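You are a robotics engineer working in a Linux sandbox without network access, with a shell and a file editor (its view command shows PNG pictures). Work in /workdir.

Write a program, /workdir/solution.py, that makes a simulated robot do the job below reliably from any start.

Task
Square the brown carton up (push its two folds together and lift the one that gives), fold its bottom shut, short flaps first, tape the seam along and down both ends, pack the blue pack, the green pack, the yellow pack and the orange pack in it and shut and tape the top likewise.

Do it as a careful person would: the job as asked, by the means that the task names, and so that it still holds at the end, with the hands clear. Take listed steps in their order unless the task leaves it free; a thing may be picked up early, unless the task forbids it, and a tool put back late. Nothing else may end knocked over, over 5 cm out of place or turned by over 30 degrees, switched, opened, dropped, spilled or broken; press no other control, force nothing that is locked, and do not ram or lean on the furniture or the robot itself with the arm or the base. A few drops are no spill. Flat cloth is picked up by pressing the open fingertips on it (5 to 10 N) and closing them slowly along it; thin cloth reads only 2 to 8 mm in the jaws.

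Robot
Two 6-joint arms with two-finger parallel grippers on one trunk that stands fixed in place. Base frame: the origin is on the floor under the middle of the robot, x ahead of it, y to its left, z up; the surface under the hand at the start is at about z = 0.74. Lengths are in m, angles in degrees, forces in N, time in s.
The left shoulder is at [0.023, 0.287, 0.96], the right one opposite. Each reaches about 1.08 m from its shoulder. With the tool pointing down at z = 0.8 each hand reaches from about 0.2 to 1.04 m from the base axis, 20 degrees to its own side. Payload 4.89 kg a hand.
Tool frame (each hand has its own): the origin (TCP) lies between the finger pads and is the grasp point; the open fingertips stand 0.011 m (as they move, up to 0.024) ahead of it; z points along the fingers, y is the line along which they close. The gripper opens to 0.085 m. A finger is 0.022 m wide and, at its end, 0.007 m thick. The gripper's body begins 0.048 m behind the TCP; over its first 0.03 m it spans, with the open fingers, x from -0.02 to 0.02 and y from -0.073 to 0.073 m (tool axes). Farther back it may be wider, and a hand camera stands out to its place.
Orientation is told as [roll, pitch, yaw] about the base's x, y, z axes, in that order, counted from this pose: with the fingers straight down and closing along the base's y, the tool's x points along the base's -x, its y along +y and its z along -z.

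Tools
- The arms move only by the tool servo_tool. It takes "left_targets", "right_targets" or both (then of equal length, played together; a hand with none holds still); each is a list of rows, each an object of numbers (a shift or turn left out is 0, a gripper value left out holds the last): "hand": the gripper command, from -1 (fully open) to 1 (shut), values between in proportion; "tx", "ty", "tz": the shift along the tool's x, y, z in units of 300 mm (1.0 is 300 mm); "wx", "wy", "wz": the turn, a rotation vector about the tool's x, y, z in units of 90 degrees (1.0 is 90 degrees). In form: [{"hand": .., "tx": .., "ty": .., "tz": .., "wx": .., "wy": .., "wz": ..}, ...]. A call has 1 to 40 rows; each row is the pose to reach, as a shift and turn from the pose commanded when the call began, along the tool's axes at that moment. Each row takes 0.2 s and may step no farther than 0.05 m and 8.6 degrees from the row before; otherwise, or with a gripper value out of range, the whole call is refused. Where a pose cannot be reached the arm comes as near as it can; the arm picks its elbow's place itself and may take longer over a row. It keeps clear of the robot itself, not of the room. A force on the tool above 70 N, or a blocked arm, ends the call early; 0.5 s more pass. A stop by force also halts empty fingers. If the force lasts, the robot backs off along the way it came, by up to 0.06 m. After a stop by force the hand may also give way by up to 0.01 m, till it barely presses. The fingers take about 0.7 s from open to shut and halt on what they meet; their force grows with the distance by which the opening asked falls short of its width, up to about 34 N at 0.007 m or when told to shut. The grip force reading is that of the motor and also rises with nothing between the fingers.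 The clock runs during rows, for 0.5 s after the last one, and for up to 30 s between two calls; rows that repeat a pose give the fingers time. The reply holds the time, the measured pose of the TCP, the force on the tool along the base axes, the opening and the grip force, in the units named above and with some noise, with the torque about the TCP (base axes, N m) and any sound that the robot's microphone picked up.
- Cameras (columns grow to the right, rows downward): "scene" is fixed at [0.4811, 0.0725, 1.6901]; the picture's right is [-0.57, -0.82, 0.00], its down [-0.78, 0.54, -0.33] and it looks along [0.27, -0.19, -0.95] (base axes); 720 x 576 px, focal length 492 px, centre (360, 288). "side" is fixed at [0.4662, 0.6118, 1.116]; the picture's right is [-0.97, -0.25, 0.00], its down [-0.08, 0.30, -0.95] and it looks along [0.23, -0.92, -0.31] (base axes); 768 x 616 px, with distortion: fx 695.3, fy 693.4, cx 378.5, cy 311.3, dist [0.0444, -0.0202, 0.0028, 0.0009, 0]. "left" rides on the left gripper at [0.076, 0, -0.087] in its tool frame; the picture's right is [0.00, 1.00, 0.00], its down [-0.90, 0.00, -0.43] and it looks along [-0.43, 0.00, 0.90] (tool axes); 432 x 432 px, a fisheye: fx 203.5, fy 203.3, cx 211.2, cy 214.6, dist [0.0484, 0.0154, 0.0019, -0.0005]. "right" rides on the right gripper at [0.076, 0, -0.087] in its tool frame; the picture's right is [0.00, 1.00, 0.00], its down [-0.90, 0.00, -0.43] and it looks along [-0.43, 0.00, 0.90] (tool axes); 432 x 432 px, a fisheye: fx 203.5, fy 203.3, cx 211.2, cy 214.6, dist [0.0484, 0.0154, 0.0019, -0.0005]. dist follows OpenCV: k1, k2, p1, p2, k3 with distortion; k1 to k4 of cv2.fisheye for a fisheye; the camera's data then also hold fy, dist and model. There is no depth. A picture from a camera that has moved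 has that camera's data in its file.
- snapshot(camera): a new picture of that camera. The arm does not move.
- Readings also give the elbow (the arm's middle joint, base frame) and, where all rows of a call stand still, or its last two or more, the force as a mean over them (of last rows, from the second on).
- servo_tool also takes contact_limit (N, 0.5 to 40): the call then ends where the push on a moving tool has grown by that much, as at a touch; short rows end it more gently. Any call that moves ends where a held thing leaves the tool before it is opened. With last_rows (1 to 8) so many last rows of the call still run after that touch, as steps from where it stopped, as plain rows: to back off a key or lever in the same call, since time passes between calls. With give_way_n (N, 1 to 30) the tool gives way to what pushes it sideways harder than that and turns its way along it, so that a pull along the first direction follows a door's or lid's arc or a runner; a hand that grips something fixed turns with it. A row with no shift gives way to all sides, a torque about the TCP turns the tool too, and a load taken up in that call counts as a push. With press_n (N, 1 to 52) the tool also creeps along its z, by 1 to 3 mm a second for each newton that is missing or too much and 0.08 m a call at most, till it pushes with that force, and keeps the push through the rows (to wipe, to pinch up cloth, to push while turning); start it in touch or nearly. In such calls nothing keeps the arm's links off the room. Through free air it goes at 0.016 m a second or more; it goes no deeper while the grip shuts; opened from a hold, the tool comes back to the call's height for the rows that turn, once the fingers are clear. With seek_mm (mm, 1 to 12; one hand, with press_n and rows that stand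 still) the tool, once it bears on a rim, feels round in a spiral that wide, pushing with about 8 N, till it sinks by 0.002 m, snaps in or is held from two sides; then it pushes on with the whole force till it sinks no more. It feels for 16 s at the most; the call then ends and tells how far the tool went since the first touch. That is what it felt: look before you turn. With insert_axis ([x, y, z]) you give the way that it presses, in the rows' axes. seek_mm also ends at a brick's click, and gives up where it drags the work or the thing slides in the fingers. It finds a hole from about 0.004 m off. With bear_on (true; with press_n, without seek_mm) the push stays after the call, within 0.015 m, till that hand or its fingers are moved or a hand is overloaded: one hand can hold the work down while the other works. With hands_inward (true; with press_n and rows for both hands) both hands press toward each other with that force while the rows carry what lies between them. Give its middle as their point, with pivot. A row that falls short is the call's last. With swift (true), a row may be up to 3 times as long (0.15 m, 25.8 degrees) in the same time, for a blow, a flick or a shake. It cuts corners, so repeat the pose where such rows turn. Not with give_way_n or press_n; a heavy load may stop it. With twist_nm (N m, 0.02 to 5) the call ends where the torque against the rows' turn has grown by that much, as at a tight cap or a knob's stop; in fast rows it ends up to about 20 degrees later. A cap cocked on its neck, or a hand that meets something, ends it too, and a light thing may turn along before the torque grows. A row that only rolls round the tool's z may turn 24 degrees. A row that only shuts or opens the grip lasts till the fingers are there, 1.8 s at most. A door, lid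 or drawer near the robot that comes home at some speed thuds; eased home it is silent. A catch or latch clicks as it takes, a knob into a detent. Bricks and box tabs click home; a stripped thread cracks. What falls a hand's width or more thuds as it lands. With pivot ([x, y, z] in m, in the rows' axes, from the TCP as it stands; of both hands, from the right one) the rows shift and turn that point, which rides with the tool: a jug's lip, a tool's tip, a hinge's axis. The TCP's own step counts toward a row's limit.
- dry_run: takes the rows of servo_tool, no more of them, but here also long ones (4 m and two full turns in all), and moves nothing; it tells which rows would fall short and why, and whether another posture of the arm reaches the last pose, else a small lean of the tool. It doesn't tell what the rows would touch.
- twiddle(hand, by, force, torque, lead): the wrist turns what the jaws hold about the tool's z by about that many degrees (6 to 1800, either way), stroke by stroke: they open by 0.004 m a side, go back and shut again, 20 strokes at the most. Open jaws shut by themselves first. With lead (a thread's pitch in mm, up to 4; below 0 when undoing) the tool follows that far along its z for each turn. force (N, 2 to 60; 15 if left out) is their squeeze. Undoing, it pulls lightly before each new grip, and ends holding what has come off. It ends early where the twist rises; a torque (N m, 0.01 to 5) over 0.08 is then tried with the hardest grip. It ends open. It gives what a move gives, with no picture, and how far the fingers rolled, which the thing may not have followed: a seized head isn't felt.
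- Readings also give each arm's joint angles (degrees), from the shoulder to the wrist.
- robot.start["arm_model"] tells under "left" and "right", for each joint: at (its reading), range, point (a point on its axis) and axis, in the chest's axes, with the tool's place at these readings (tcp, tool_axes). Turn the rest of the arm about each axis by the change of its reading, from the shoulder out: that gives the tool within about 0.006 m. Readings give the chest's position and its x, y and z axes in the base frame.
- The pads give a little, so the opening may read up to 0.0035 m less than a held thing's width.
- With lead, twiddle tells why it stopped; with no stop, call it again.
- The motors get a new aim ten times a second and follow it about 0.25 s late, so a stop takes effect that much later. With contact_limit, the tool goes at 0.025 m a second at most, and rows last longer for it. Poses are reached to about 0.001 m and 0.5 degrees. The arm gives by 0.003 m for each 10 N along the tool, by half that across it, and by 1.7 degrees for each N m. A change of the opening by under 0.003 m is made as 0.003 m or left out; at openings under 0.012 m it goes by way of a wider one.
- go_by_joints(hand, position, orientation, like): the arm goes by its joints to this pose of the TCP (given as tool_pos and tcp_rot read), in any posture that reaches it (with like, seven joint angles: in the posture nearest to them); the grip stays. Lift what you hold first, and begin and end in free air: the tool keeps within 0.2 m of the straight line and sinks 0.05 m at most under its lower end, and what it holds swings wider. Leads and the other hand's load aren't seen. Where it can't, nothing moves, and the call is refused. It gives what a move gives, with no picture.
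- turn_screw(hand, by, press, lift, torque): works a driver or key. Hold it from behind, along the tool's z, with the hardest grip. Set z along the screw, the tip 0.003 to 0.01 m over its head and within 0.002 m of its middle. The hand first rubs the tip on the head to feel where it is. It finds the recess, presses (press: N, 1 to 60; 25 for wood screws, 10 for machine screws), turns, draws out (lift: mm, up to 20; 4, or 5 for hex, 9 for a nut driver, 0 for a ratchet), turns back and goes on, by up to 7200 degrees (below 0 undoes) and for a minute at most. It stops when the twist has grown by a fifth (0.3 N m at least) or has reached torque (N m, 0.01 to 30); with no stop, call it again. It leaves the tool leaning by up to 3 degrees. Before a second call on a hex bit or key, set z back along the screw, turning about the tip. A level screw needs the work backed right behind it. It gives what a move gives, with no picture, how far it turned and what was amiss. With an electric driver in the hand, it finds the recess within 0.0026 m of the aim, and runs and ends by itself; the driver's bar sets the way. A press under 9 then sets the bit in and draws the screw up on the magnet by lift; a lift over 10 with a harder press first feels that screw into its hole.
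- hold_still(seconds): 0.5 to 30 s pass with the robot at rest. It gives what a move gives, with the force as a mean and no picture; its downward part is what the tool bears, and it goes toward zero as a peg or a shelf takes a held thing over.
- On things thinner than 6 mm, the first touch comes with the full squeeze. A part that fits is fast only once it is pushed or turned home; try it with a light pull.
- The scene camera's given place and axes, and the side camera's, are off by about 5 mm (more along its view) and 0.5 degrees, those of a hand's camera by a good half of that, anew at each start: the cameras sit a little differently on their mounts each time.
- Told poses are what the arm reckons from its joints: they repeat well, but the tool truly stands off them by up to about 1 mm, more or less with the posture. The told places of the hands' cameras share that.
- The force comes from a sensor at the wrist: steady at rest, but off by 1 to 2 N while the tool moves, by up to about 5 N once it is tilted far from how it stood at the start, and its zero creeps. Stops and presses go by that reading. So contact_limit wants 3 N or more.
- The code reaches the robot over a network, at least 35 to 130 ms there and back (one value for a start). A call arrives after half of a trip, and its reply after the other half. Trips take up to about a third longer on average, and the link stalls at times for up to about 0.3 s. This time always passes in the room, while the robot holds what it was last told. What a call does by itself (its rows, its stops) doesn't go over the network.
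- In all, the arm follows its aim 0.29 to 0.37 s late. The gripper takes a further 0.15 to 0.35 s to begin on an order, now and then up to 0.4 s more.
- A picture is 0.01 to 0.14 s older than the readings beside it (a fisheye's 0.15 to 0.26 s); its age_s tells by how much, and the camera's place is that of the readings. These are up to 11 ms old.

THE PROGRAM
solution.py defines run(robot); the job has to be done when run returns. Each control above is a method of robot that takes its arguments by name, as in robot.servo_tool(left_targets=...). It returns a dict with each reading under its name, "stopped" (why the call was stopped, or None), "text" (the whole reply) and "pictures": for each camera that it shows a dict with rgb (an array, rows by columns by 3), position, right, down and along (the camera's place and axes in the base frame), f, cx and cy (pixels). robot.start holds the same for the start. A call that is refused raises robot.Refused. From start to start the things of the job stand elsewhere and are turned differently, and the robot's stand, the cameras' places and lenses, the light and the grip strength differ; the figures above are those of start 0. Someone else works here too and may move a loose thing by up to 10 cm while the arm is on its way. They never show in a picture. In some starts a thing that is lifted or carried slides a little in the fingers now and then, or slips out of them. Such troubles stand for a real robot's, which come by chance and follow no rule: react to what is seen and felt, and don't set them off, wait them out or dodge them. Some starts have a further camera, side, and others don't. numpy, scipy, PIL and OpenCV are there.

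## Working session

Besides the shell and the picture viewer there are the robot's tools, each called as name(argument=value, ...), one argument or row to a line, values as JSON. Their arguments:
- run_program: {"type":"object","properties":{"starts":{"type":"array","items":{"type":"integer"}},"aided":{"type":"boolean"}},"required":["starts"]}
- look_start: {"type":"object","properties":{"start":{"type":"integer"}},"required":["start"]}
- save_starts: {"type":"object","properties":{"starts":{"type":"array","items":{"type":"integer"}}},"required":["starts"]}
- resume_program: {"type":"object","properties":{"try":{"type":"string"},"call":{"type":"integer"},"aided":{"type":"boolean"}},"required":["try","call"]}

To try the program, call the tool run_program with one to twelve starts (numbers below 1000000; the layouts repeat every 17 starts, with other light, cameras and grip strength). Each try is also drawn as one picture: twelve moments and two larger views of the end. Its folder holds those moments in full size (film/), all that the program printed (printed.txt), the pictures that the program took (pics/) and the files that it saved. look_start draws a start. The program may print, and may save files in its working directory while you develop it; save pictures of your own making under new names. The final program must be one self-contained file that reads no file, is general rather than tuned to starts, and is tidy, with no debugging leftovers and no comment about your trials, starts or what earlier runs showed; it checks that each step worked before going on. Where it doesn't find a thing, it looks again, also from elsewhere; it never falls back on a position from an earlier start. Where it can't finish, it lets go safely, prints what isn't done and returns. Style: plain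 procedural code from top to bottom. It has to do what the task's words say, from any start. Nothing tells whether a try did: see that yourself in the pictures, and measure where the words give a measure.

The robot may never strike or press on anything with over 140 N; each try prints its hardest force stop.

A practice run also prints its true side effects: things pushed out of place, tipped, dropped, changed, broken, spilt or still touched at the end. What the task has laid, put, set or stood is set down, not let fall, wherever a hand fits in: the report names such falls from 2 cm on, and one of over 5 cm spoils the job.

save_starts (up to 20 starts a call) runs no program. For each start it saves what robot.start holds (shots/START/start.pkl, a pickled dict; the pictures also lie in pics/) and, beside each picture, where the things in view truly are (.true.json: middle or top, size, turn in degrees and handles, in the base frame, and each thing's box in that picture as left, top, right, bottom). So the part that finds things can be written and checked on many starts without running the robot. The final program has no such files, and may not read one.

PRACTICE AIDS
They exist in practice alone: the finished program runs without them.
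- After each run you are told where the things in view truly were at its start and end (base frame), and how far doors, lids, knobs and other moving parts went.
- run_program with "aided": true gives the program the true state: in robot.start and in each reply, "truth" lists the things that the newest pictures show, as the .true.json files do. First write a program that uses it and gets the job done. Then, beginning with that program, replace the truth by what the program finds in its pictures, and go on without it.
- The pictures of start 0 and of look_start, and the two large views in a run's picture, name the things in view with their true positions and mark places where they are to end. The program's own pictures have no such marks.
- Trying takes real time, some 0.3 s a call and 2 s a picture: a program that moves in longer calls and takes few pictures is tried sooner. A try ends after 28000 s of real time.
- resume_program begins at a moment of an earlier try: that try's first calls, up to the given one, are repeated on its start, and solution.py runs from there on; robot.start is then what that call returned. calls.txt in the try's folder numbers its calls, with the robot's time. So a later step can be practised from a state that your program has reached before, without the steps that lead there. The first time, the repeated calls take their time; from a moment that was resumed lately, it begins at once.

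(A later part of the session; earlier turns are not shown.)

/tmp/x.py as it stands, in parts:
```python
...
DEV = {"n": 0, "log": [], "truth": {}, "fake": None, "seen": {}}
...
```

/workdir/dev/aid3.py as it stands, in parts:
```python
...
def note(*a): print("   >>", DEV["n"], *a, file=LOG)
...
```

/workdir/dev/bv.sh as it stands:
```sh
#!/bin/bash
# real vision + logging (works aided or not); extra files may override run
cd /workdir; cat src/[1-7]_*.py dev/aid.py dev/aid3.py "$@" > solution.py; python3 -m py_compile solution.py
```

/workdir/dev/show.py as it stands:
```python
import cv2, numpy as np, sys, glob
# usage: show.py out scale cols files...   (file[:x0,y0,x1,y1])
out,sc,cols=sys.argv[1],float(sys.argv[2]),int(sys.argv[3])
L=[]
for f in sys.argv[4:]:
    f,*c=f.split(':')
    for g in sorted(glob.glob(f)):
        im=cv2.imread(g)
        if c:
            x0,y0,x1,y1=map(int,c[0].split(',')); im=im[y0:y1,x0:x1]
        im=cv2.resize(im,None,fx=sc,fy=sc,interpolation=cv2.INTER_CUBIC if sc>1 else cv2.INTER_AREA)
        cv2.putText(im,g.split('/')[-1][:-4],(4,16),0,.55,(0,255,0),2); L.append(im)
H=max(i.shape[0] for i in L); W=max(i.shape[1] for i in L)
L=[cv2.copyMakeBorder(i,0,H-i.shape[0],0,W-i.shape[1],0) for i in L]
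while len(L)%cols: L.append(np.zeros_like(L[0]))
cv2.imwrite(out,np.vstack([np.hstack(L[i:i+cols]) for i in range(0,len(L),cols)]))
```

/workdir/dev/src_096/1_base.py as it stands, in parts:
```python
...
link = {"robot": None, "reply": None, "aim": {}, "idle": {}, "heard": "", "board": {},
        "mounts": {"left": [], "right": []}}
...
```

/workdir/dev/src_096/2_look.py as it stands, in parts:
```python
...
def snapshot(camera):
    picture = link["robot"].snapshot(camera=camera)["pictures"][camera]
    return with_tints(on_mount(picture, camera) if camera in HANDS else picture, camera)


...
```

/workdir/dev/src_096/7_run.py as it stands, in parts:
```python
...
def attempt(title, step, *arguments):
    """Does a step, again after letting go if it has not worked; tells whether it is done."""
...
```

View /tmp/a1.png

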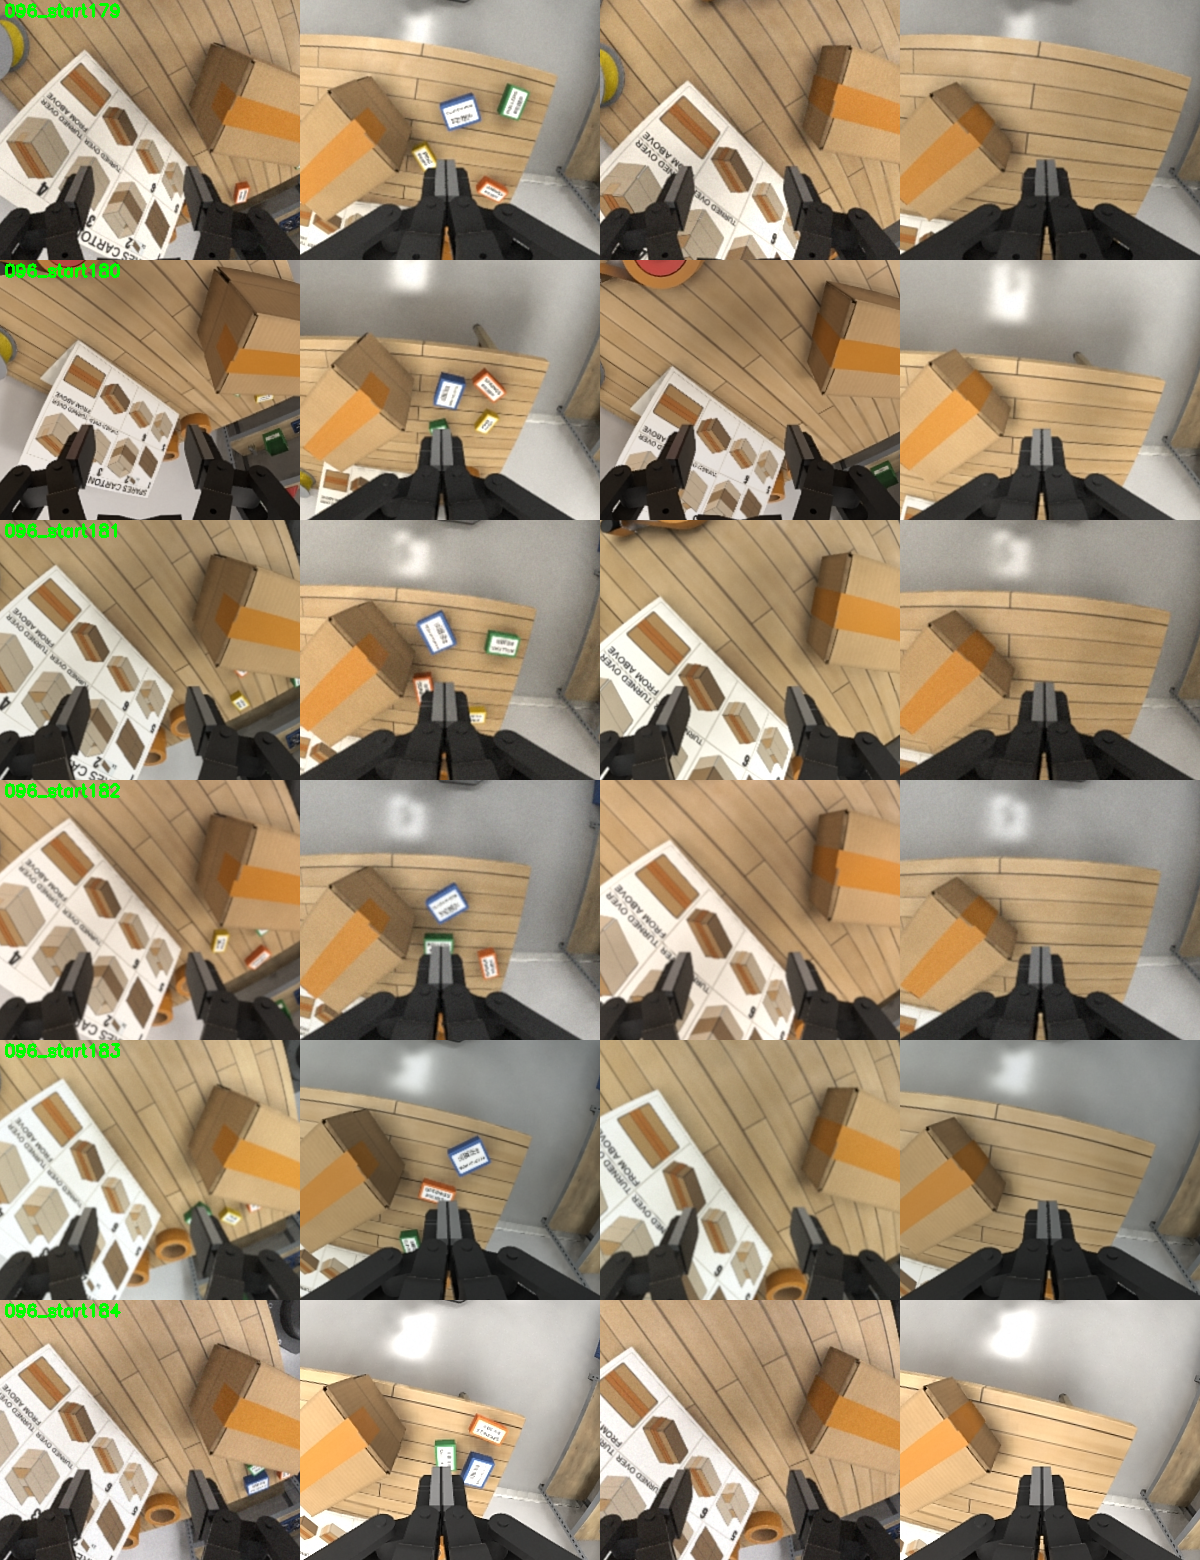

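View /tmp/a2.png

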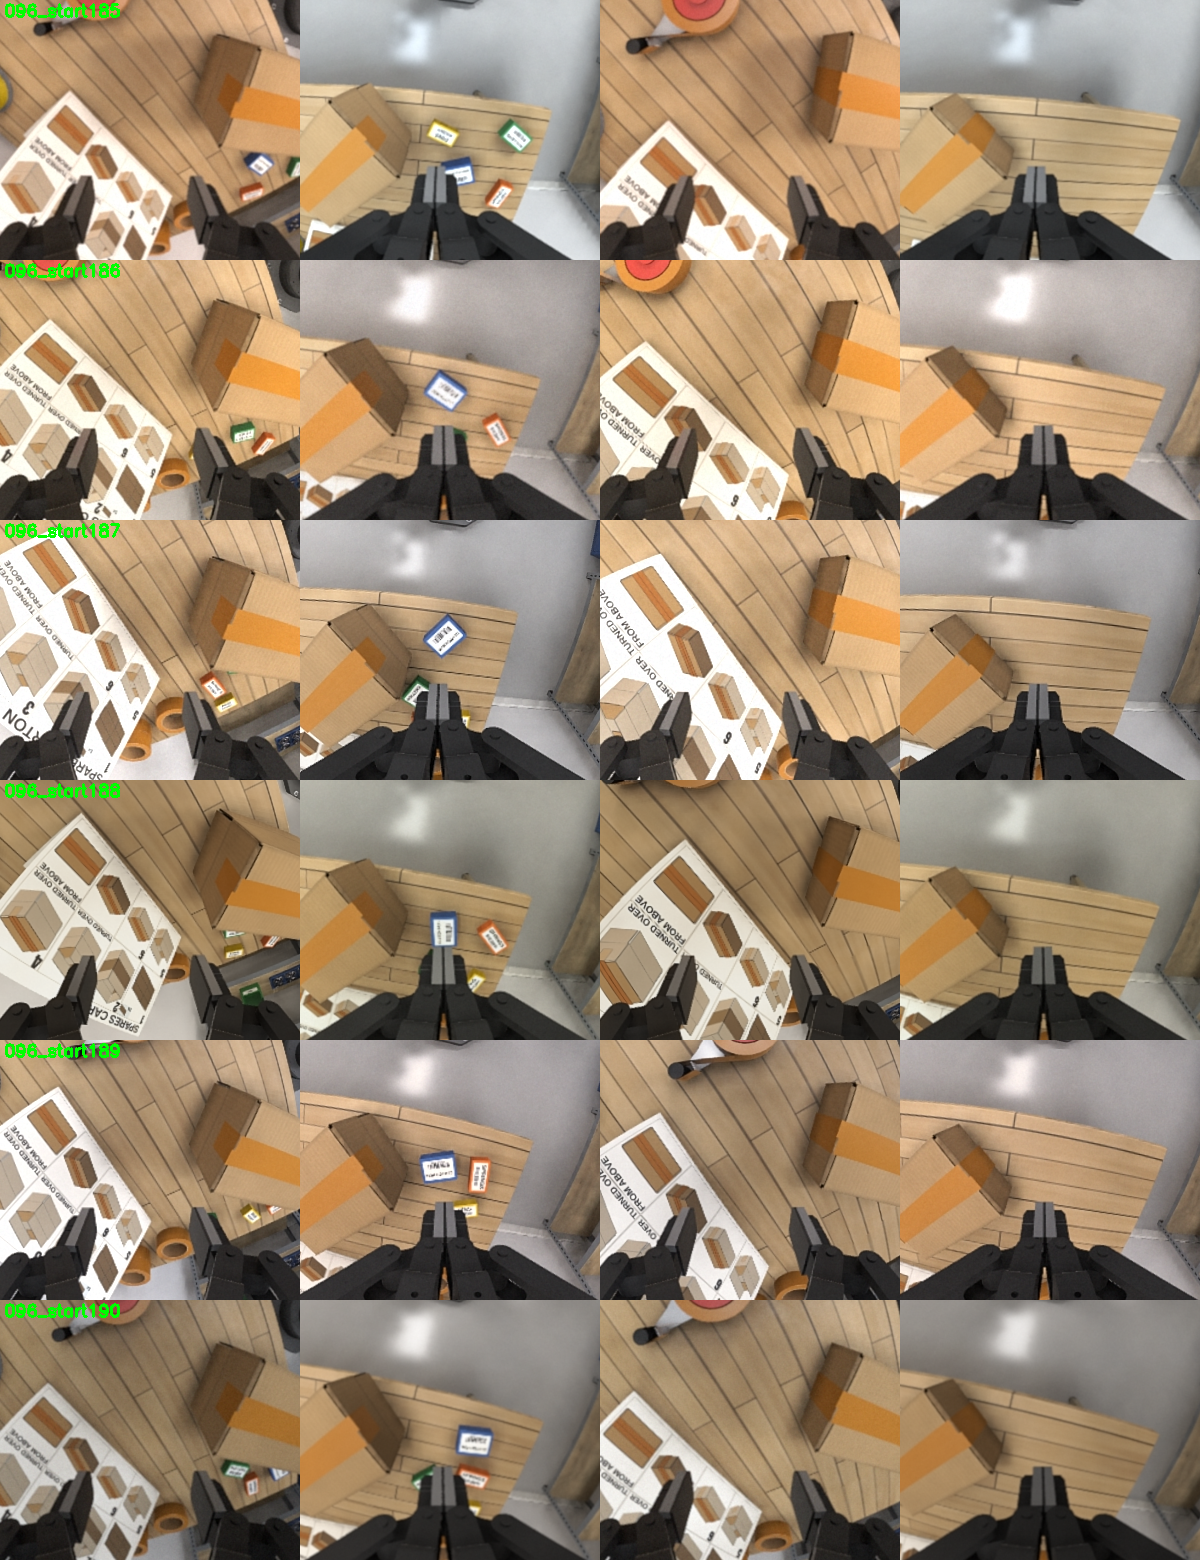

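```bash
cd /workdir; cat src/4_carton.py | sed -n 1,190p; cat dev/calls.py; ls runs/096_start182 runs/096_start182/pics | head -60
```

```text
# ---------------------------------------------------------------- room on the bench

def pack_balls(but=None):
    return [[*frame[:3, 3], np.hypot(*size[:2]) / 2] for name, (frame, size) in world["packs"].items() if name != but]


def gun_balls():
    parts = [(HUB, ROLL_RADIUS), (ROLLER, 0.02), (HANDLE_END, 0.015), (GUN_GRIP + [-0.03, 0, 0], 0.02)]
    return [[*place(world["gun"], point), radius] for point, radius in parts]


def lying_depth():
    """The x of a lying carton: at the bench's front, so that wrists below the bench's top have room."""
    return max(world["edge"] + 0.065, 0.6)


def opening_place(flat):
    """Where to slide the flat carton to have room for a hand at each fold; None if it lies well enough."""
    balls = pack_balls() + gun_balls()
    half = np.array([FLAT_LENGTH / 2, HALF_HEIGHT + FLAP, 0.1])
    x = lying_depth()

    def merit(goal):
        way = min(clearance(between(flat, goal, share), half, balls) for share in (0.2, 0.4, 0.6, 0.8, 1.0))
        folds = clearance(goal, np.array([FLAT_LENGTH / 2 + 0.035, 0.04, 0.1]), balls)
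        return (min(way, 0.015) + min(folds, 0.03) - 0.4 * abs(goal[0, 3] - x) - 0.03 * abs(goal[1, 3] + 0.17)
                - 0.0004 * abs(heading_of(goal) + 90))

    best = max((level_pose(x, y, heading) for y in np.arange(-0.5, 0.0, 0.01) for heading in (-100, -90, -80)),
               key=merit)
    return None if merit(flat) > merit(best) - 0.009 else best


def standing_place(state, heading):
    """Where the carton is set down: as near the robot's middle as the packs leave room for it and the hands."""
    x = lying_depth() if state in ("tube", "on its side") else max(world["edge"] + 0.115, 0.71)
    half = np.array([0.175, 0.125, 0.2] if state == "on its side" else [0.115, 0.085, 0.2])
    room = 0.045 if state == "upright" else 0.015
    wanted = -0.1 if world["packs"] else world["carton"][1, 3]

    def merit(goal):
        return (min(clearance(goal, half, pack_balls()), room) + min(clearance(goal, half, gun_balls()), 0.05)
                - 0.1 * abs(goal[1, 3] - wanted) - 2 * max(0, -0.31 - goal[1, 3]) * (state != "on its side"))

    return max((level_pose(x, y, heading, CENTRE_HEIGHT[state]) for y in np.arange(-0.45, 0.0, 0.005)), key=merit)


# ---------------------------------------------------------------- squaring the carton up

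def slide_flat(flat, goal):
    """Slides and turns the flat carton on the bench, under a fingertip of each hand."""
    spots = {"left": [-0.13, -0.015, FLAT_THICKNESS], "right": [0.09, -0.015, FLAT_THICKNESS]}
    leans = {"left": toward(-35) * 0.7, "right": toward(10) * 0.4}

    def fingers_on(frame, above):
        return {hand: touching(place(frame, spots[hand]) + UP * above, UP,
                               tool_axes(leans[hand] - UP, -leans[hand]), SHUT) for hand in HANDS}

    grip(left=SHUT, right=SHUT)
    come_down(0.92, **fingers_on(flat, 0.012))
    tare(*HANDS)
    move(step=0.004, **fingers_on(flat, 0.0))
    depths = {hand: bear(hand, 8) for hand in HANDS}
    # The fingertips creep on the board, so they go a little farther than the carton has to.
    way = [fingers_on(between(flat, goal, share), 0.0) for share in np.linspace(0, 1.1, 9)[1:]]
    move(step=0.01, **{hand: [shifted(step[hand], -UP * depths[hand]) for step in way] for hand in HANDS})
    rise(0.92, *HANDS)


def push_folds(flat):
    """Pushes the two folds together, lifts the right one, and bends it past square against its spring."""
    u, v = flat[:3, 0], flat[:3, 1]
    hinge, wall, opening = np.array([0.03, 0.003]), 0.149, 0.05

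    def drift(angle):
        return u * 0.06 * np.clip((angle - 50) / 35, 0, 1)

    def left(beyond, angle=0.0, height=0.001):
        axes = tool_axes(blend(blend(-UP, v, 20), u, np.clip((angle - 50) * 0.6, 0, 20)), -u)
        height += FINGER_WIDTH / 2 * abs(axes[2, 0]) + FINGER_THICKNESS * abs(axes[2, 1])
        return touching(place(flat, [-FLAT_LENGTH / 2 - beyond, 0, height]) + drift(angle), -u, axes, SHUT)

    def right(along, height, angle=0.0):
        axes = tool_axes(blend(-UP, u, np.interp(angle, [10, 86, 96, 120, 140], [0, 42, 55, 55, 45])), u)
        pad = [-FINGER_WIDTH / 2, 0, fingertips(opening) - 0.008]
        return tool_with(pad, place(flat, [along, 0, height]) + drift(angle), axes)

    def on_arc(angle, press):
        fold = hinge + wall * toward(angle)[:2]
        share = np.clip((angle - 70) / 15, 0, 1)
        outward = unit(unit(fold + [FLAT_LENGTH / 2, -hinge[1]]) * (1 - share) + np.array([0.2, 1]) * share)
        return right(*(fold - outward * press), angle)

    grip(left=SHUT, right=opening)
    come_down(0.92, left=left(0.012, height=0.03), right=right(FLAT_LENGTH / 2 + 0.012, 0.04))
    tare(*HANDS)
    move(step=0.008, left=left(0.012), right=right(FLAT_LENGTH / 2 + 0.012, 0.009))
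    if max(push_on(hand, UP) for hand in HANDS) > 12:
        raise Trouble("a finger has come down on the carton")
    move(step=0.003, left=left(-0.005), right=right(FLAT_LENGTH / 2 - 0.014, 0.009))
    world["folds lifted"] = True
    arc = ((10, 0.011), (20, 0.011), (35, 0.004), (50, 0.004), (60, 0), (70, 0), (80, 0), (86, 0), (86, 0.005))
    move(step=0.01, left=[left(-0.003, angle) for angle, _ in arc], right=[on_arc(*point) for point in arc])
    # Bearing down on the fold keeps the carton from sliding, while the left hand eases off and up to the stop.
    move(step=0.002, left=left(0.006, 86), right=on_arc(86, 0.006))
    move(left=[shifted(link["aim"]["left"], UP * up - u * back) for up, back in ((0.05, 0.04), (0.22, 0.22))])
    move(step=0.008, right=[on_arc(*point) for point in ((90, 0.007), (96, 0.008), (104, 0.008), (115, 0.008),
                                                         (130, 0.005), (141, 0.003))])
    bent = push_on("right", UP) > 9
    move(step=0.01, right=[on_arc(angle, -0.003) for angle in (130, 115, 100, 90)])
    move(step=0.02, right=shifted(link["aim"]["right"], UP * 0.03))
    rise(1.02, "right")
    if not bent:
        raise Trouble("the carton has not bent past square")
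    return shifted(flat, drift(90) - u * 0.07 + UP * CENTRE_HEIGHT["tube"])


def square_up():
    """Slides the flat carton to where the hands have room, and opens it into a tube."""
    states = ("half open", "flat", "tube") if world["folds lifted"] else ("flat",)
    flat = see_carton(*states, reach=0.18)
    if world["state"] == "tube":
        return
    for _ in range(3):
        goal = opening_place(flat)
        if goal is None:
            break
        slide_flat(flat, goal)
        world["carton"] = goal
        flat = see_carton(*states[:2])
    world.update(carton=push_folds(flat), state="tube")


# ---------------------------------------------------------------- turning the carton over

def squeezing(box, pitch, beyond):
    """Both hands at the carton's end walls, pitched about the seam; at pitch 0 they point down."""
    poses = {}
    for hand, side in zip(HANDS, (-1, 1)):
        outward = side * box[:3, 0]
        axes = tool_axes(blend(blend(-UP, -box[:3, 1], pitch), -outward, 30), outward)
        wall = box[:3, 3] + outward * (HALF_LENGTH + BOARD / 2 + beyond)
        poses[hand] = tool_with([-FINGER_WIDTH / 2, 0, fingertips(0.06)], wall, axes)
    return poses


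def over_ends(box, pitch):
    """Both hands in free air, on their way to or from the carton's end walls."""
    return {hand: raised(hand, target, box[2, 3] + 0.19) for hand, target in squeezing(box, pitch, 0.045).items()}


def carrying(box, goal, pitch, roll):
    """The paths of the two hands that carry the squeezed carton to the goal, rolling it away from the robot."""
    start = squeezing(box, pitch, -0.004)
    low, high = box[2, 3] - BENCH, goal[2, 3] - BENCH
    paths = {hand: [] for hand in HANDS}
    for share in np.linspace(0, 1, 13):
        frame = between(box, goal, share)
        frame[2, 3] = BENCH + 0.012 + blend(low, high, roll * share)
        motion = frame @ pose([0, 0, 0], turn([1, 0, 0], -roll * share)) @ np.linalg.inv(box)
        for hand in HANDS:
            paths[hand].append(motion @ start[hand])
    return paths


def pitch_for(box, goal, roll):
    """A pitch of the hands with which both arms can carry the carton to the goal, or None."""
    for pitch in (-70, -62, -78, -85) if roll else (-35, -25, -45, -15, -55):
        first, last = squeezing(box, pitch, 0.025), squeezing(goal, pitch + roll, 0.025)
        paths = carrying(box, goal, pitch, roll)
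        if (all(reaches(hand, first[hand], *paths[hand][::3], last[hand]) for hand in HANDS)
                and all(reaches(hand, over_ends(box, pitch)[hand], first[hand]) for hand in HANDS)
                and all(reaches(hand, last[hand], over_ends(goal, pitch + roll)[hand]) for hand in HANDS)):
            return pitch
    return None


def carry(box, goal, roll):
    """Squeezes the end walls, which also squares the carton, and moves it to the goal."""
    pitch = pitch_for(box, goal, roll)
    if pitch is None:
        raise Trouble("the carton is out of reach")
    grip(left=0.06, right=0.06)
    travel(**over_ends(box, pitch))
    if move(step=0.005, touch=12, **squeezing(box, pitch, 0.022)):
        raise Trouble("a hand has come down on the carton")
    tare(*HANDS)
    move(step=0.005, **squeezing(box, pitch, -0.004))
    if push_on("right", box[:3, 0]) - push_on("left", box[:3, 0]) < 8:
        raise Trouble("the carton is not between the hands")
import sys,glob
d=sorted(glob.glob('/workdir/runs/%s*'%sys.argv[1]))[0]
P=sorted((f.split('/')[-1] for f in glob.glob(d+'/pics/*.png')),key=lambda f:int(f.split('_')[0])); P=[p for p in P if not p.startswith('000')]
S=[l.split()[0] for l in open(d+'/calls.txt') if 'snapshot' in l]
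print(' '.join('%s=%s'%(p[:-4],c) for p,c in zip(P,S) if int(sys.argv[2])<=int(p.split('_')[0])<=int(sys.argv[3])))
runs/096_start182:
calls.txt
film
film.png
pics
printed.txt
solution.py

runs/096_start182/pics:
000_left.json
000_left.png
000_right.json
000_right.png
000_scene.json
000_scene.png
000_side.json
000_side.png
008_right.json
008_right.png
011_right.json
011_right.png
013_right.json
013_right.png
016_right.json
016_right.png
020_left.json
020_left.png
022_left.json
022_left.png
026_right.json
026_right.png
047_right.json
047_right.png
073_right.json
073_right.png
098_right.json
098_right.png
115_right.json
115_right.png
132_right.json
132_right.png
143_right.json
143_right.png
144_right.json
144_right.png
155_right.json
155_right.png
192_right.json
192_right.png
195_right.json
195_right.png
201_right.json
201_right.png
204_right.json
204_right.png
207_right.json
207_right.png
209_right.json
209_right.png
211_right.json
```

```bash
cd /workdir && sed -n 15,100p runs/096_start182/calls.txt | awk '{printf "%s(%s,%s) ", $1,$2,$4}'; python3 dev/show.py /tmp/a.png 1 2 runs/096_start182/pics/{026,047,073,098}_right.png; grep -l "not bent" runs/0{7,8,9}*/printed.txt
```

```text
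15(31.9,servo_tool) 16(32.0,snapshot) 17(35.0,servo_tool) 18(35.1,snapshot) 19(41.2,servo_tool) 20(45.2,servo_tool) 21(45.4,snapshot) 22(49.1,servo_tool) 23(54.4,servo_tool) 24(56.2,servo_tool) 25(57.6,servo_tool) 26(58.6,servo_tool) 27(59.6,servo_tool) 28(60.6,servo_tool) 29(61.6,servo_tool) 30(62.6,servo_tool) 31(63.6,servo_tool) 32(64.6,servo_tool) 33(65.6,servo_tool) 34(69.6,servo_tool) 35(71.6,servo_tool) 36(73.8,servo_tool) 37(74.0,snapshot) 38(76.4,servo_tool) 39(80.3,servo_tool) 40(83.1,servo_tool) 41(85.6,servo_tool) 42(88.2,servo_tool) 43(93.5,servo_tool) 44(95.3,servo_tool) 45(97.9,servo_tool) 46(102.9,servo_tool) 47(106.8,servo_tool) 48(108.0,servo_tool) 49(109.6,servo_tool) 50(111.0,servo_tool) 51(112.2,servo_tool) 52(113.6,servo_tool) 53(114.6,servo_tool) 54(118.2,servo_tool) 55(122.2,servo_tool) 56(122.3,snapshot) 57(126.2,servo_tool) 58(131.6,servo_tool) 59(133.4,servo_tool) 60(135.1,servo_tool) 61(137.7,servo_tool) 62(142.9,servo_tool) 63(144.7,servo_tool) 64(147.3,servo_tool) 65(152.3,servo_tool) 66(156.1,servo_tool) 67(157.3,servo_tool) 68(158.9,servo_tool) 69(160.3,servo_tool) 70(161.6,servo_tool) 71(163.0,servo_tool) 72(164.0,servo_tool) 73(167.6,servo_tool) 74(171.6,servo_tool) 75(171.7,snapshot) 76(176.6,servo_tool) 77(181.9,servo_tool) 78(183.7,servo_tool) 79(185.1,servo_tool) 80(186.1,servo_tool) 81(187.1,servo_tool) 82(188.1,servo_tool) 83(189.1,servo_tool) 84(190.1,servo_tool) 85(191.1,servo_tool) 86(192.1,servo_tool) 87(194.5,servo_tool) 88(196.5,servo_tool) 89(198.8,servo_tool) 90(198.9,snapshot) 91(201.5,servo_tool) 92(205.3,servo_tool) 93(207.2,servo_tool) 94(208.8,servo_tool) 95(211.4,servo_tool) 96(216.6,servo_tool) 97(218.4,servo_tool) 98(221.0,servo_tool) 99(226.1,servo_tool) 100(229.9,servo_tool) runs/071_start135/printed.txt
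runs/087_start161/printed.txt
runs/096_start182/printed.txt
```

View /tmp/a.png

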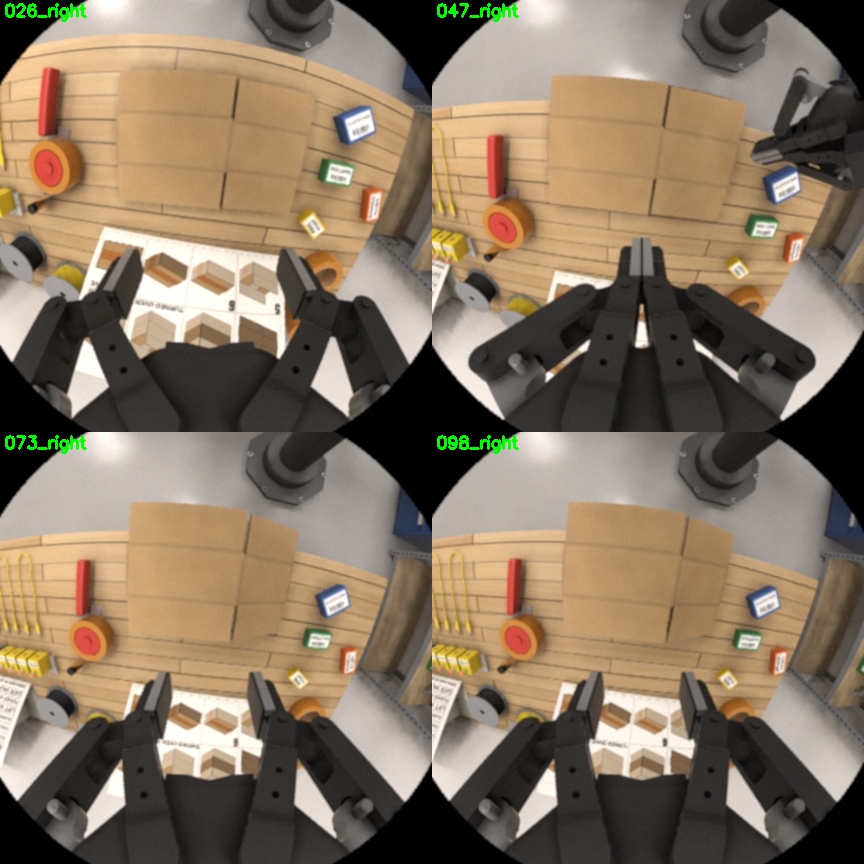

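```bash
cd /workdir && cat dev/aid.py dev/aid3.py | head -120; grep -l push_folds dev/*.py; ls dev
```

```text
# ---------------------------------------------------------------- DEV: truth in place of vision
import pickle, sys
np.set_printoptions(precision=4, suppress=True, linewidth=170)
DEV = {"n": 0, "log": [], "truth": {}, "fake": None, "seen": {}}
_servo = servo
LOG = open("moves.txt", "w"); _print = print
def print(*a, file=None, **k):
    _print(*a, file=LOG, flush=True)
    if file is None: _print(*a)
def where():
    f = sys._getframe(2); out = []
    while f:
        if f.f_code.co_name not in ("move", "servo", "run", "<module>", "<dictcomp>") and f.f_code.co_filename == where.__code__.co_filename: out.append("%s:%d" % (f.f_code.co_name, f.f_lineno))
        f = f.f_back
    return " ".join(out[:3])
def servo(**a):
    r = _servo(**a); DEV["n"] += 1
    if DEV["fake"] is None:
        odd = [l[:150] for l in r["text"].split("\n") if l.startswith("heard") or "out of reach" in l]
        if True:
            print(file=LOG, flush=True, *["%d t%.0f %s |" % (DEV["n"], r["time"], where())], *["%s %s F%s g%.4f" % (h[0], r[h + "_tool_pos"], r[h + "_wrist_force"], r[h + "_finger_gap"]) for h in HANDS], *[(r["stopped"] or "")[:90]], *odd)
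    return r
def snapshot(camera):
    r = link["robot"].snapshot(camera=camera); p = r["pictures"][camera]; DEV["n"] += 1; t = r.get("truth") or []
    if isinstance(t, dict): t = t.get("things", t)
    DEV["truth"] = {x["name"]: x for x in t}; DEV["seen"].update(DEV["truth"])
    if DEV["fake"] is None:
        DEV["log"].append(dict(n=DEV["n"], cam=camera, where=where(), truth=DEV["truth"], world=pickle.loads(pickle.dumps(world)), tool={h: tool_pose(h) for h in HANDS}, gap={h: float(reading(h, "finger_gap")) for h in HANDS}))
        pickle.dump(DEV["log"], open("log.pkl", "wb"))
    return p
def true_carton(T, state):
    if state == "flat":
        if "brown carton" in T: t = T["brown carton"]; return level_pose(*t["centre"][:2], t["yaw"]) @ pose([.075, 0, 0], np.eye(3))
        t = T["brown carton inside"]; return level_pose(*t["top"][:2], t["yaw"]) @ pose([.075, .042, 0], np.eye(3))
    A = []; B = []
    for e, s in (("bottom", -1), ("top", 1)):
        for n, p in (("front", [0, s * .048, -.0768]), ("back", [0, s * .048, .0768]), ("left", [-.1068, s * .0435, 0]), ("right", [.1068, s * .0435, 0])):
            t = T.get(f"brown carton {n} {e} flap")
            if t: A.append(p); B.append(t["pivot"])
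    for n, p in (("", [0, 0, -.0768]), (" back wall", [0, 0, .0768]), (" left wall", [-.1068, 0, 0]), (" right wall", [.1068, 0, 0])):
        t = T.get("brown carton" + n)
        if t: A.append(p); B.append(t["centre"])
    A = np.array(A); B = np.array(B); R = Rotation.align_vectors(B - B.mean(0), A - A.mean(0))[0].as_matrix()
    c = B.mean(0) - R @ A.mean(0)
    F = level_pose(c[0], c[1], heading_of(R), c[2] - BENCH)
    return F
def flap_text(T):
    return {n.replace("brown carton ", "").replace(" flap", "").replace(" bottom", "B").replace(" top", "T"): t["now"] for n, t in T.items() if "now" in t and abs(t["now"]) > .9 and n[-9:] not in ("back wall", "left wall")}
def true_thing(T, name, height):
    t = T[name]; return level_pose(*t["centre"][:2], t["yaw"], height)
def say(tag, F, *more):
    if DEV["fake"] is None: print("   >>", tag, F[:3, 3], "%.1f" % heading_of(F), *more)

# ---------------------------------------------------------------- DEV: real vision, logged against the truth
def snapshot(camera, raw=snapshot):
    p = raw(camera); had = len(link["mounts"].get(camera, [])); p = on_mount(p, camera) if camera in HANDS else p
    if had < len(link["mounts"].get(camera, [])): note("mount", camera, link["mounts"][camera][-1] * 1000)
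    return with_tints(p, camera)
def mm(F, G, mod=360): return "%.1f %.1f h%.1f" % (*((F - G)[:2, 3] * 1000), (heading_of(F) - heading_of(G) + mod / 2) % mod - mod / 2)
def note(*a): print("   >>", DEV["n"], *a, file=LOG)
def find_carton(picture, state, guess, reach, swing, raw=find_carton):
    s, F = raw(picture, state, guess, reach, swing); e = ""
    try: e = mm(F, true_carton(DEV["truth"], state))
    except Exception: pass
    note("carton", state, "%.2f" % s, F[:2, 3], "%.1f" % heading_of(F), "| moved", mm(F, guess), "| err", e, "slots %.2f" % slots_shown(picture, F) if state == "flat" else "", flap_text(DEV["truth"]))
    return s, F
def find_gun(picture, raw=find_gun):
    F = raw(picture); note("gun", None if F is None else (F[:2, 3], round(heading_of(F))), mm(F, true_thing(DEV["truth"], "red tape gun", 0)) if F is not None and "red tape gun" in DEV["truth"] else "")
    return F
def find_pack(picture, name, raw=find_pack):
    s, F, size = raw(picture, name); t = DEV["truth"].get(name + " pack")
    note(name, "%.2f" % s, "" if F is None else F[:3, 3], "" if size in (None, PACKS[name]) else size, t and F is not None and mm(F, true_thing(DEV["truth"], name + " pack", 0), 180), t and (t["centre"], t["tilt"]))
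    return s, F, size
def see_handle(raw=see_handle):
    q = raw(); t = DEV["truth"].get("red tape gun")
    r = None
    try:
        G = tool_pose("right") @ np.linalg.inv(gun_hold()); c = np.array(t["centre"]); h = np.array(t["handles"][0]); a = unit(G[:3, :3] @ DEV.get("hd", np.array([-.0935, -.016, 0]))); b = unit(h - c)
        G = pose(c, Rotation.from_rotvec(np.cross(a, b)).as_matrix() @ G[:3, :3]); B = np.linalg.inv(world["carton"]); r = "roller %s" % (place(B, place(G, ROLLER)) * 1000).round(0)
    except Exception: pass
    note("handle", q.round(1), t and ((place(gun_hold(), place(np.linalg.inv(tool_pose("right")), t["centre"])) * 1000).round(1), t["tilt"]), r)
    return q
def tape_shown(picture, box, a, b, raw=tape_shown):
    v = raw(picture, box, a, b); note("tape", v); return v
_attempt = attempt
def attempt(title, *a):
    DEV.setdefault("marks", {})[title] = (DEV["n"], pickle.loads(pickle.dumps(world)), dict(link["board"]), pickle.loads(pickle.dumps(link["mounts"]))); pickle.dump((DEV["marks"], link["robot"].start.get("arm_model")), open("marks.pkl", "wb")); print("== %d %s" % (DEV["n"], title), file=LOG)
    return _attempt(title, *a)
dev/final_049.py
dev/final_059.py
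dev/final_071.py
dev/final_081.py
dev/final_087.py
dev/final_096.py
L.py
aid.py
aid2.py
aid3.py
all.sh
audit.py
b.sh
ba.sh
bf.sh
bv.sh
cal.py
cal2.py
cal3.py
cal4.py
calls.py
cam.py
card.png
col.py
data.py
e1.py
e10.py
e11.py
e12.py
e13.py
e14.py
e15.py
e16.py
e17.py
e2.py
e3.py
e4.py
e5.py
e6.py
e7.py
e8.py
e9.py
ends.py
ends2.py
fake.py
fake2.py
fall.py
fh.py
fh2.py
final_049.py
final_059.py
final_071.py
final_081.py
final_087.py
final_096.py
fold_sim.py
g.py
gun.png
hs.py
k1.py
k2.py
k3.py
k4.py
k5.py
k9.py
kin.py
last.sh
lay.py
layouts.pkl
lib.py
m0.png
m1.png
m2.png
mont.py
moves.txt
mv.py
p.py
pic.py
res.py
res2.py
show.py
src_049
src_071
src_081
src_087
src_093
src_096
sw.py
t.py
top.py
v.png
v1.py
v10.py
v2.py
v3.py
v4.py
v5.py
v6.py
v7.py
v8.py
v9.py
vis.py
w.py
wall.py
x1.py
x10.py
x11.py
x12.py
x13.py
x2.py
x3.py
x4.py
x5.py
x6.py
x7.py
x8.py
x9.py
```

```bash
cd /workdir && cat dev/x9.py | head -40; cat dev/fold_sim.py | head -50; cat > dev/x14.py <<'E'
# DEV: square-up only, with the truth after each move of push_folds
_move = move
def move(*a, **k):
    r = _move(*a, **k)
    if sys._getframe(1).f_code.co_name == "push_folds":
        t = {x["name"]: x for x in link["robot"].snapshot(camera="scene").get("truth") or []}; DEV["n"] += 1
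        c = t.get("brown carton"); w = next((t[n] for n in ("brown carton right wall", "brown carton left wall") if n in t), None)
        note("truth", c and (c["centre"], c["yaw"], c["tilt"]), w and (w["name"][13:], w["now"], w.get("pivot")), [ (n[13:], t[n]["centre"]) for n in ("brown carton back wall",) if n in t])
    return r
def run(robot):
    link.update(robot=robot, reply=robot.start)
    attempt("a", let_go); attempt("b", survey)
    _print(attempt("square", square_up))
E
bash dev/bv.sh dev/x14.py
```

```text
def state(tag, cam="right"):
    r = link["robot"].snapshot(camera=cam); o = {}
    for t in r["truth"]:
        if t["name"] in ("brown carton", "brown carton right wall"): o[t["name"][13:18]] = (t["centre"], t.get("now"))
    print(tag, "L", reading("left", "wrist_force"), "R", tool_pose("right")[:3, 3], reading("right", "wrist_force"), o)

def run(robot):
    link.update(robot=robot, reply=robot.start)
    u = toward(-87.9)
    for h in HANDS: link["aim"][h] = tool_pose(h)
    state("at")
"""2-D quasi-static model of the over-bend: base friction, finger friction, elastic-plastic creases (mm, N)."""
import numpy as np, itertools
L=149.
def target(angle,press):
    a=np.radians(angle); fold=L*np.array([np.cos(a),np.sin(a)]); o=np.array([.2,1])/np.hypot(.2,1)
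    return np.r_[fold-o*press, np.interp(angle,[10,86,96,120,140],[0,42,55,55,45])]
def sim(sched,dz,db,muf,mub,Fy,mg=.6):
    n=len(dz); th=np.full(n,np.radians(86.))+db/L; b=db.copy(); rest=th-np.radians(55); 
    P=[target(a,p) for a,p,_ in sched]; path=[]
    for p,q,(_,_,T) in zip(P,P[1:],sched[1:]): path+=list(np.linspace(p,q,int(T/2e-4)))
    anchor=None; fmax=np.zeros(n); smax=np.zeros(n); k=3.5; lost=np.zeros(n,bool); thmax=th.copy()
    for x,z,lean in path:
        l=np.radians(lean); t=np.array([-np.sin(l),np.cos(l)]); nrm=np.array([-np.cos(l),-np.sin(l)])
        r=np.array([b+L*np.cos(th)-x, L*np.sin(th)-z-dz]); s=t@r; pen=-(nrm@r)
        if anchor is None: anchor=s.copy()
        lost|=s<-8
        N=np.where(lost,0,k*np.maximum(pen,0)); Ft=np.clip(-k*(s-anchor),-muf*N,muf*N); anchor=s+Ft/k
        F=np.outer(nrm,N)+np.outer(t,Ft)
        rest=np.maximum(rest,th-np.radians(55)); M=-Fy*(th-rest)/np.radians(55)-60*np.maximum(th-np.radians(135),0)*L/10
        Q=M-F[0]*np.sin(th)+F[1]*np.cos(th)
        slip=np.sign(F[0])*np.maximum(abs(F[0])-mub*(mg-F[1]).clip(0),0)
        b+=slip*2e-4*150; th+=np.clip(Q,-5,5)*2e-4*150/L; thmax=np.maximum(th,thmax)
        fmax=np.maximum(fmax,np.hypot(*F)); smax=np.maximum(smax,np.where(lost,0,s))
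    return np.degrees(thmax),b-db,-F[1],fmax,smax

G=np.array(list(itertools.product((-3.,-1,1,3),(-7.,-3,1,4),(.5,.7),(.5,.65),(1.5,2.5)))).T
def S(*pts,end=140): return [(86,pts[0],0),(86,pts[1],1.)]+[(a,p,T) for (a,T),p in zip(((90,.3),(96,.4),(104,.6),(115,.8),(130,1),(end,.7)),pts[2:])]
C={"062":S(4,4,5,6,8,8,5,3),"065":S(4,7,6,6,8,8,5,3),"G":S(5,5,6,7,8,8,5,3),"H":S(5,6,7,8,8,8,5,3),"I":S(6,6,7,8,8,7,5,3),"J":S(5,6,7,8,8,8,5,3,end=143),
   "K":S(4,6,7,8,8,7,5,3,end=143),"L":S(6,7,8,9,9,8,5,3,end=144),"M":S(4,4,6,7,8,8,5,3,end=142),"N":S(6,6,7,8,8,8,5,3,end=143)}
def one(item):
    name,s=item
    th,b,Fv,fmax,smax=sim(s,*G); ok=th>133
    return ' '.join(map(str,(name,'ok %.2f'%ok.mean(),'bent>12 %.2f'%(Fv>12).mean(),'bent>7 %.2f'%(Fv>7).mean(),'slide %.0f..%.0f'%(b[ok].min(),b[ok].max()),'Fv med %.0f max force %.0f smax %.0f'%(np.median(Fv),fmax.max(),smax.max()),
          'fail dz',G[0][~ok].mean().round(1) if (~ok).any() else '', 'db', G[1][~ok].mean().round(1) if (~ok).any() else '')))
for i in C.items(): print(one(i))
```

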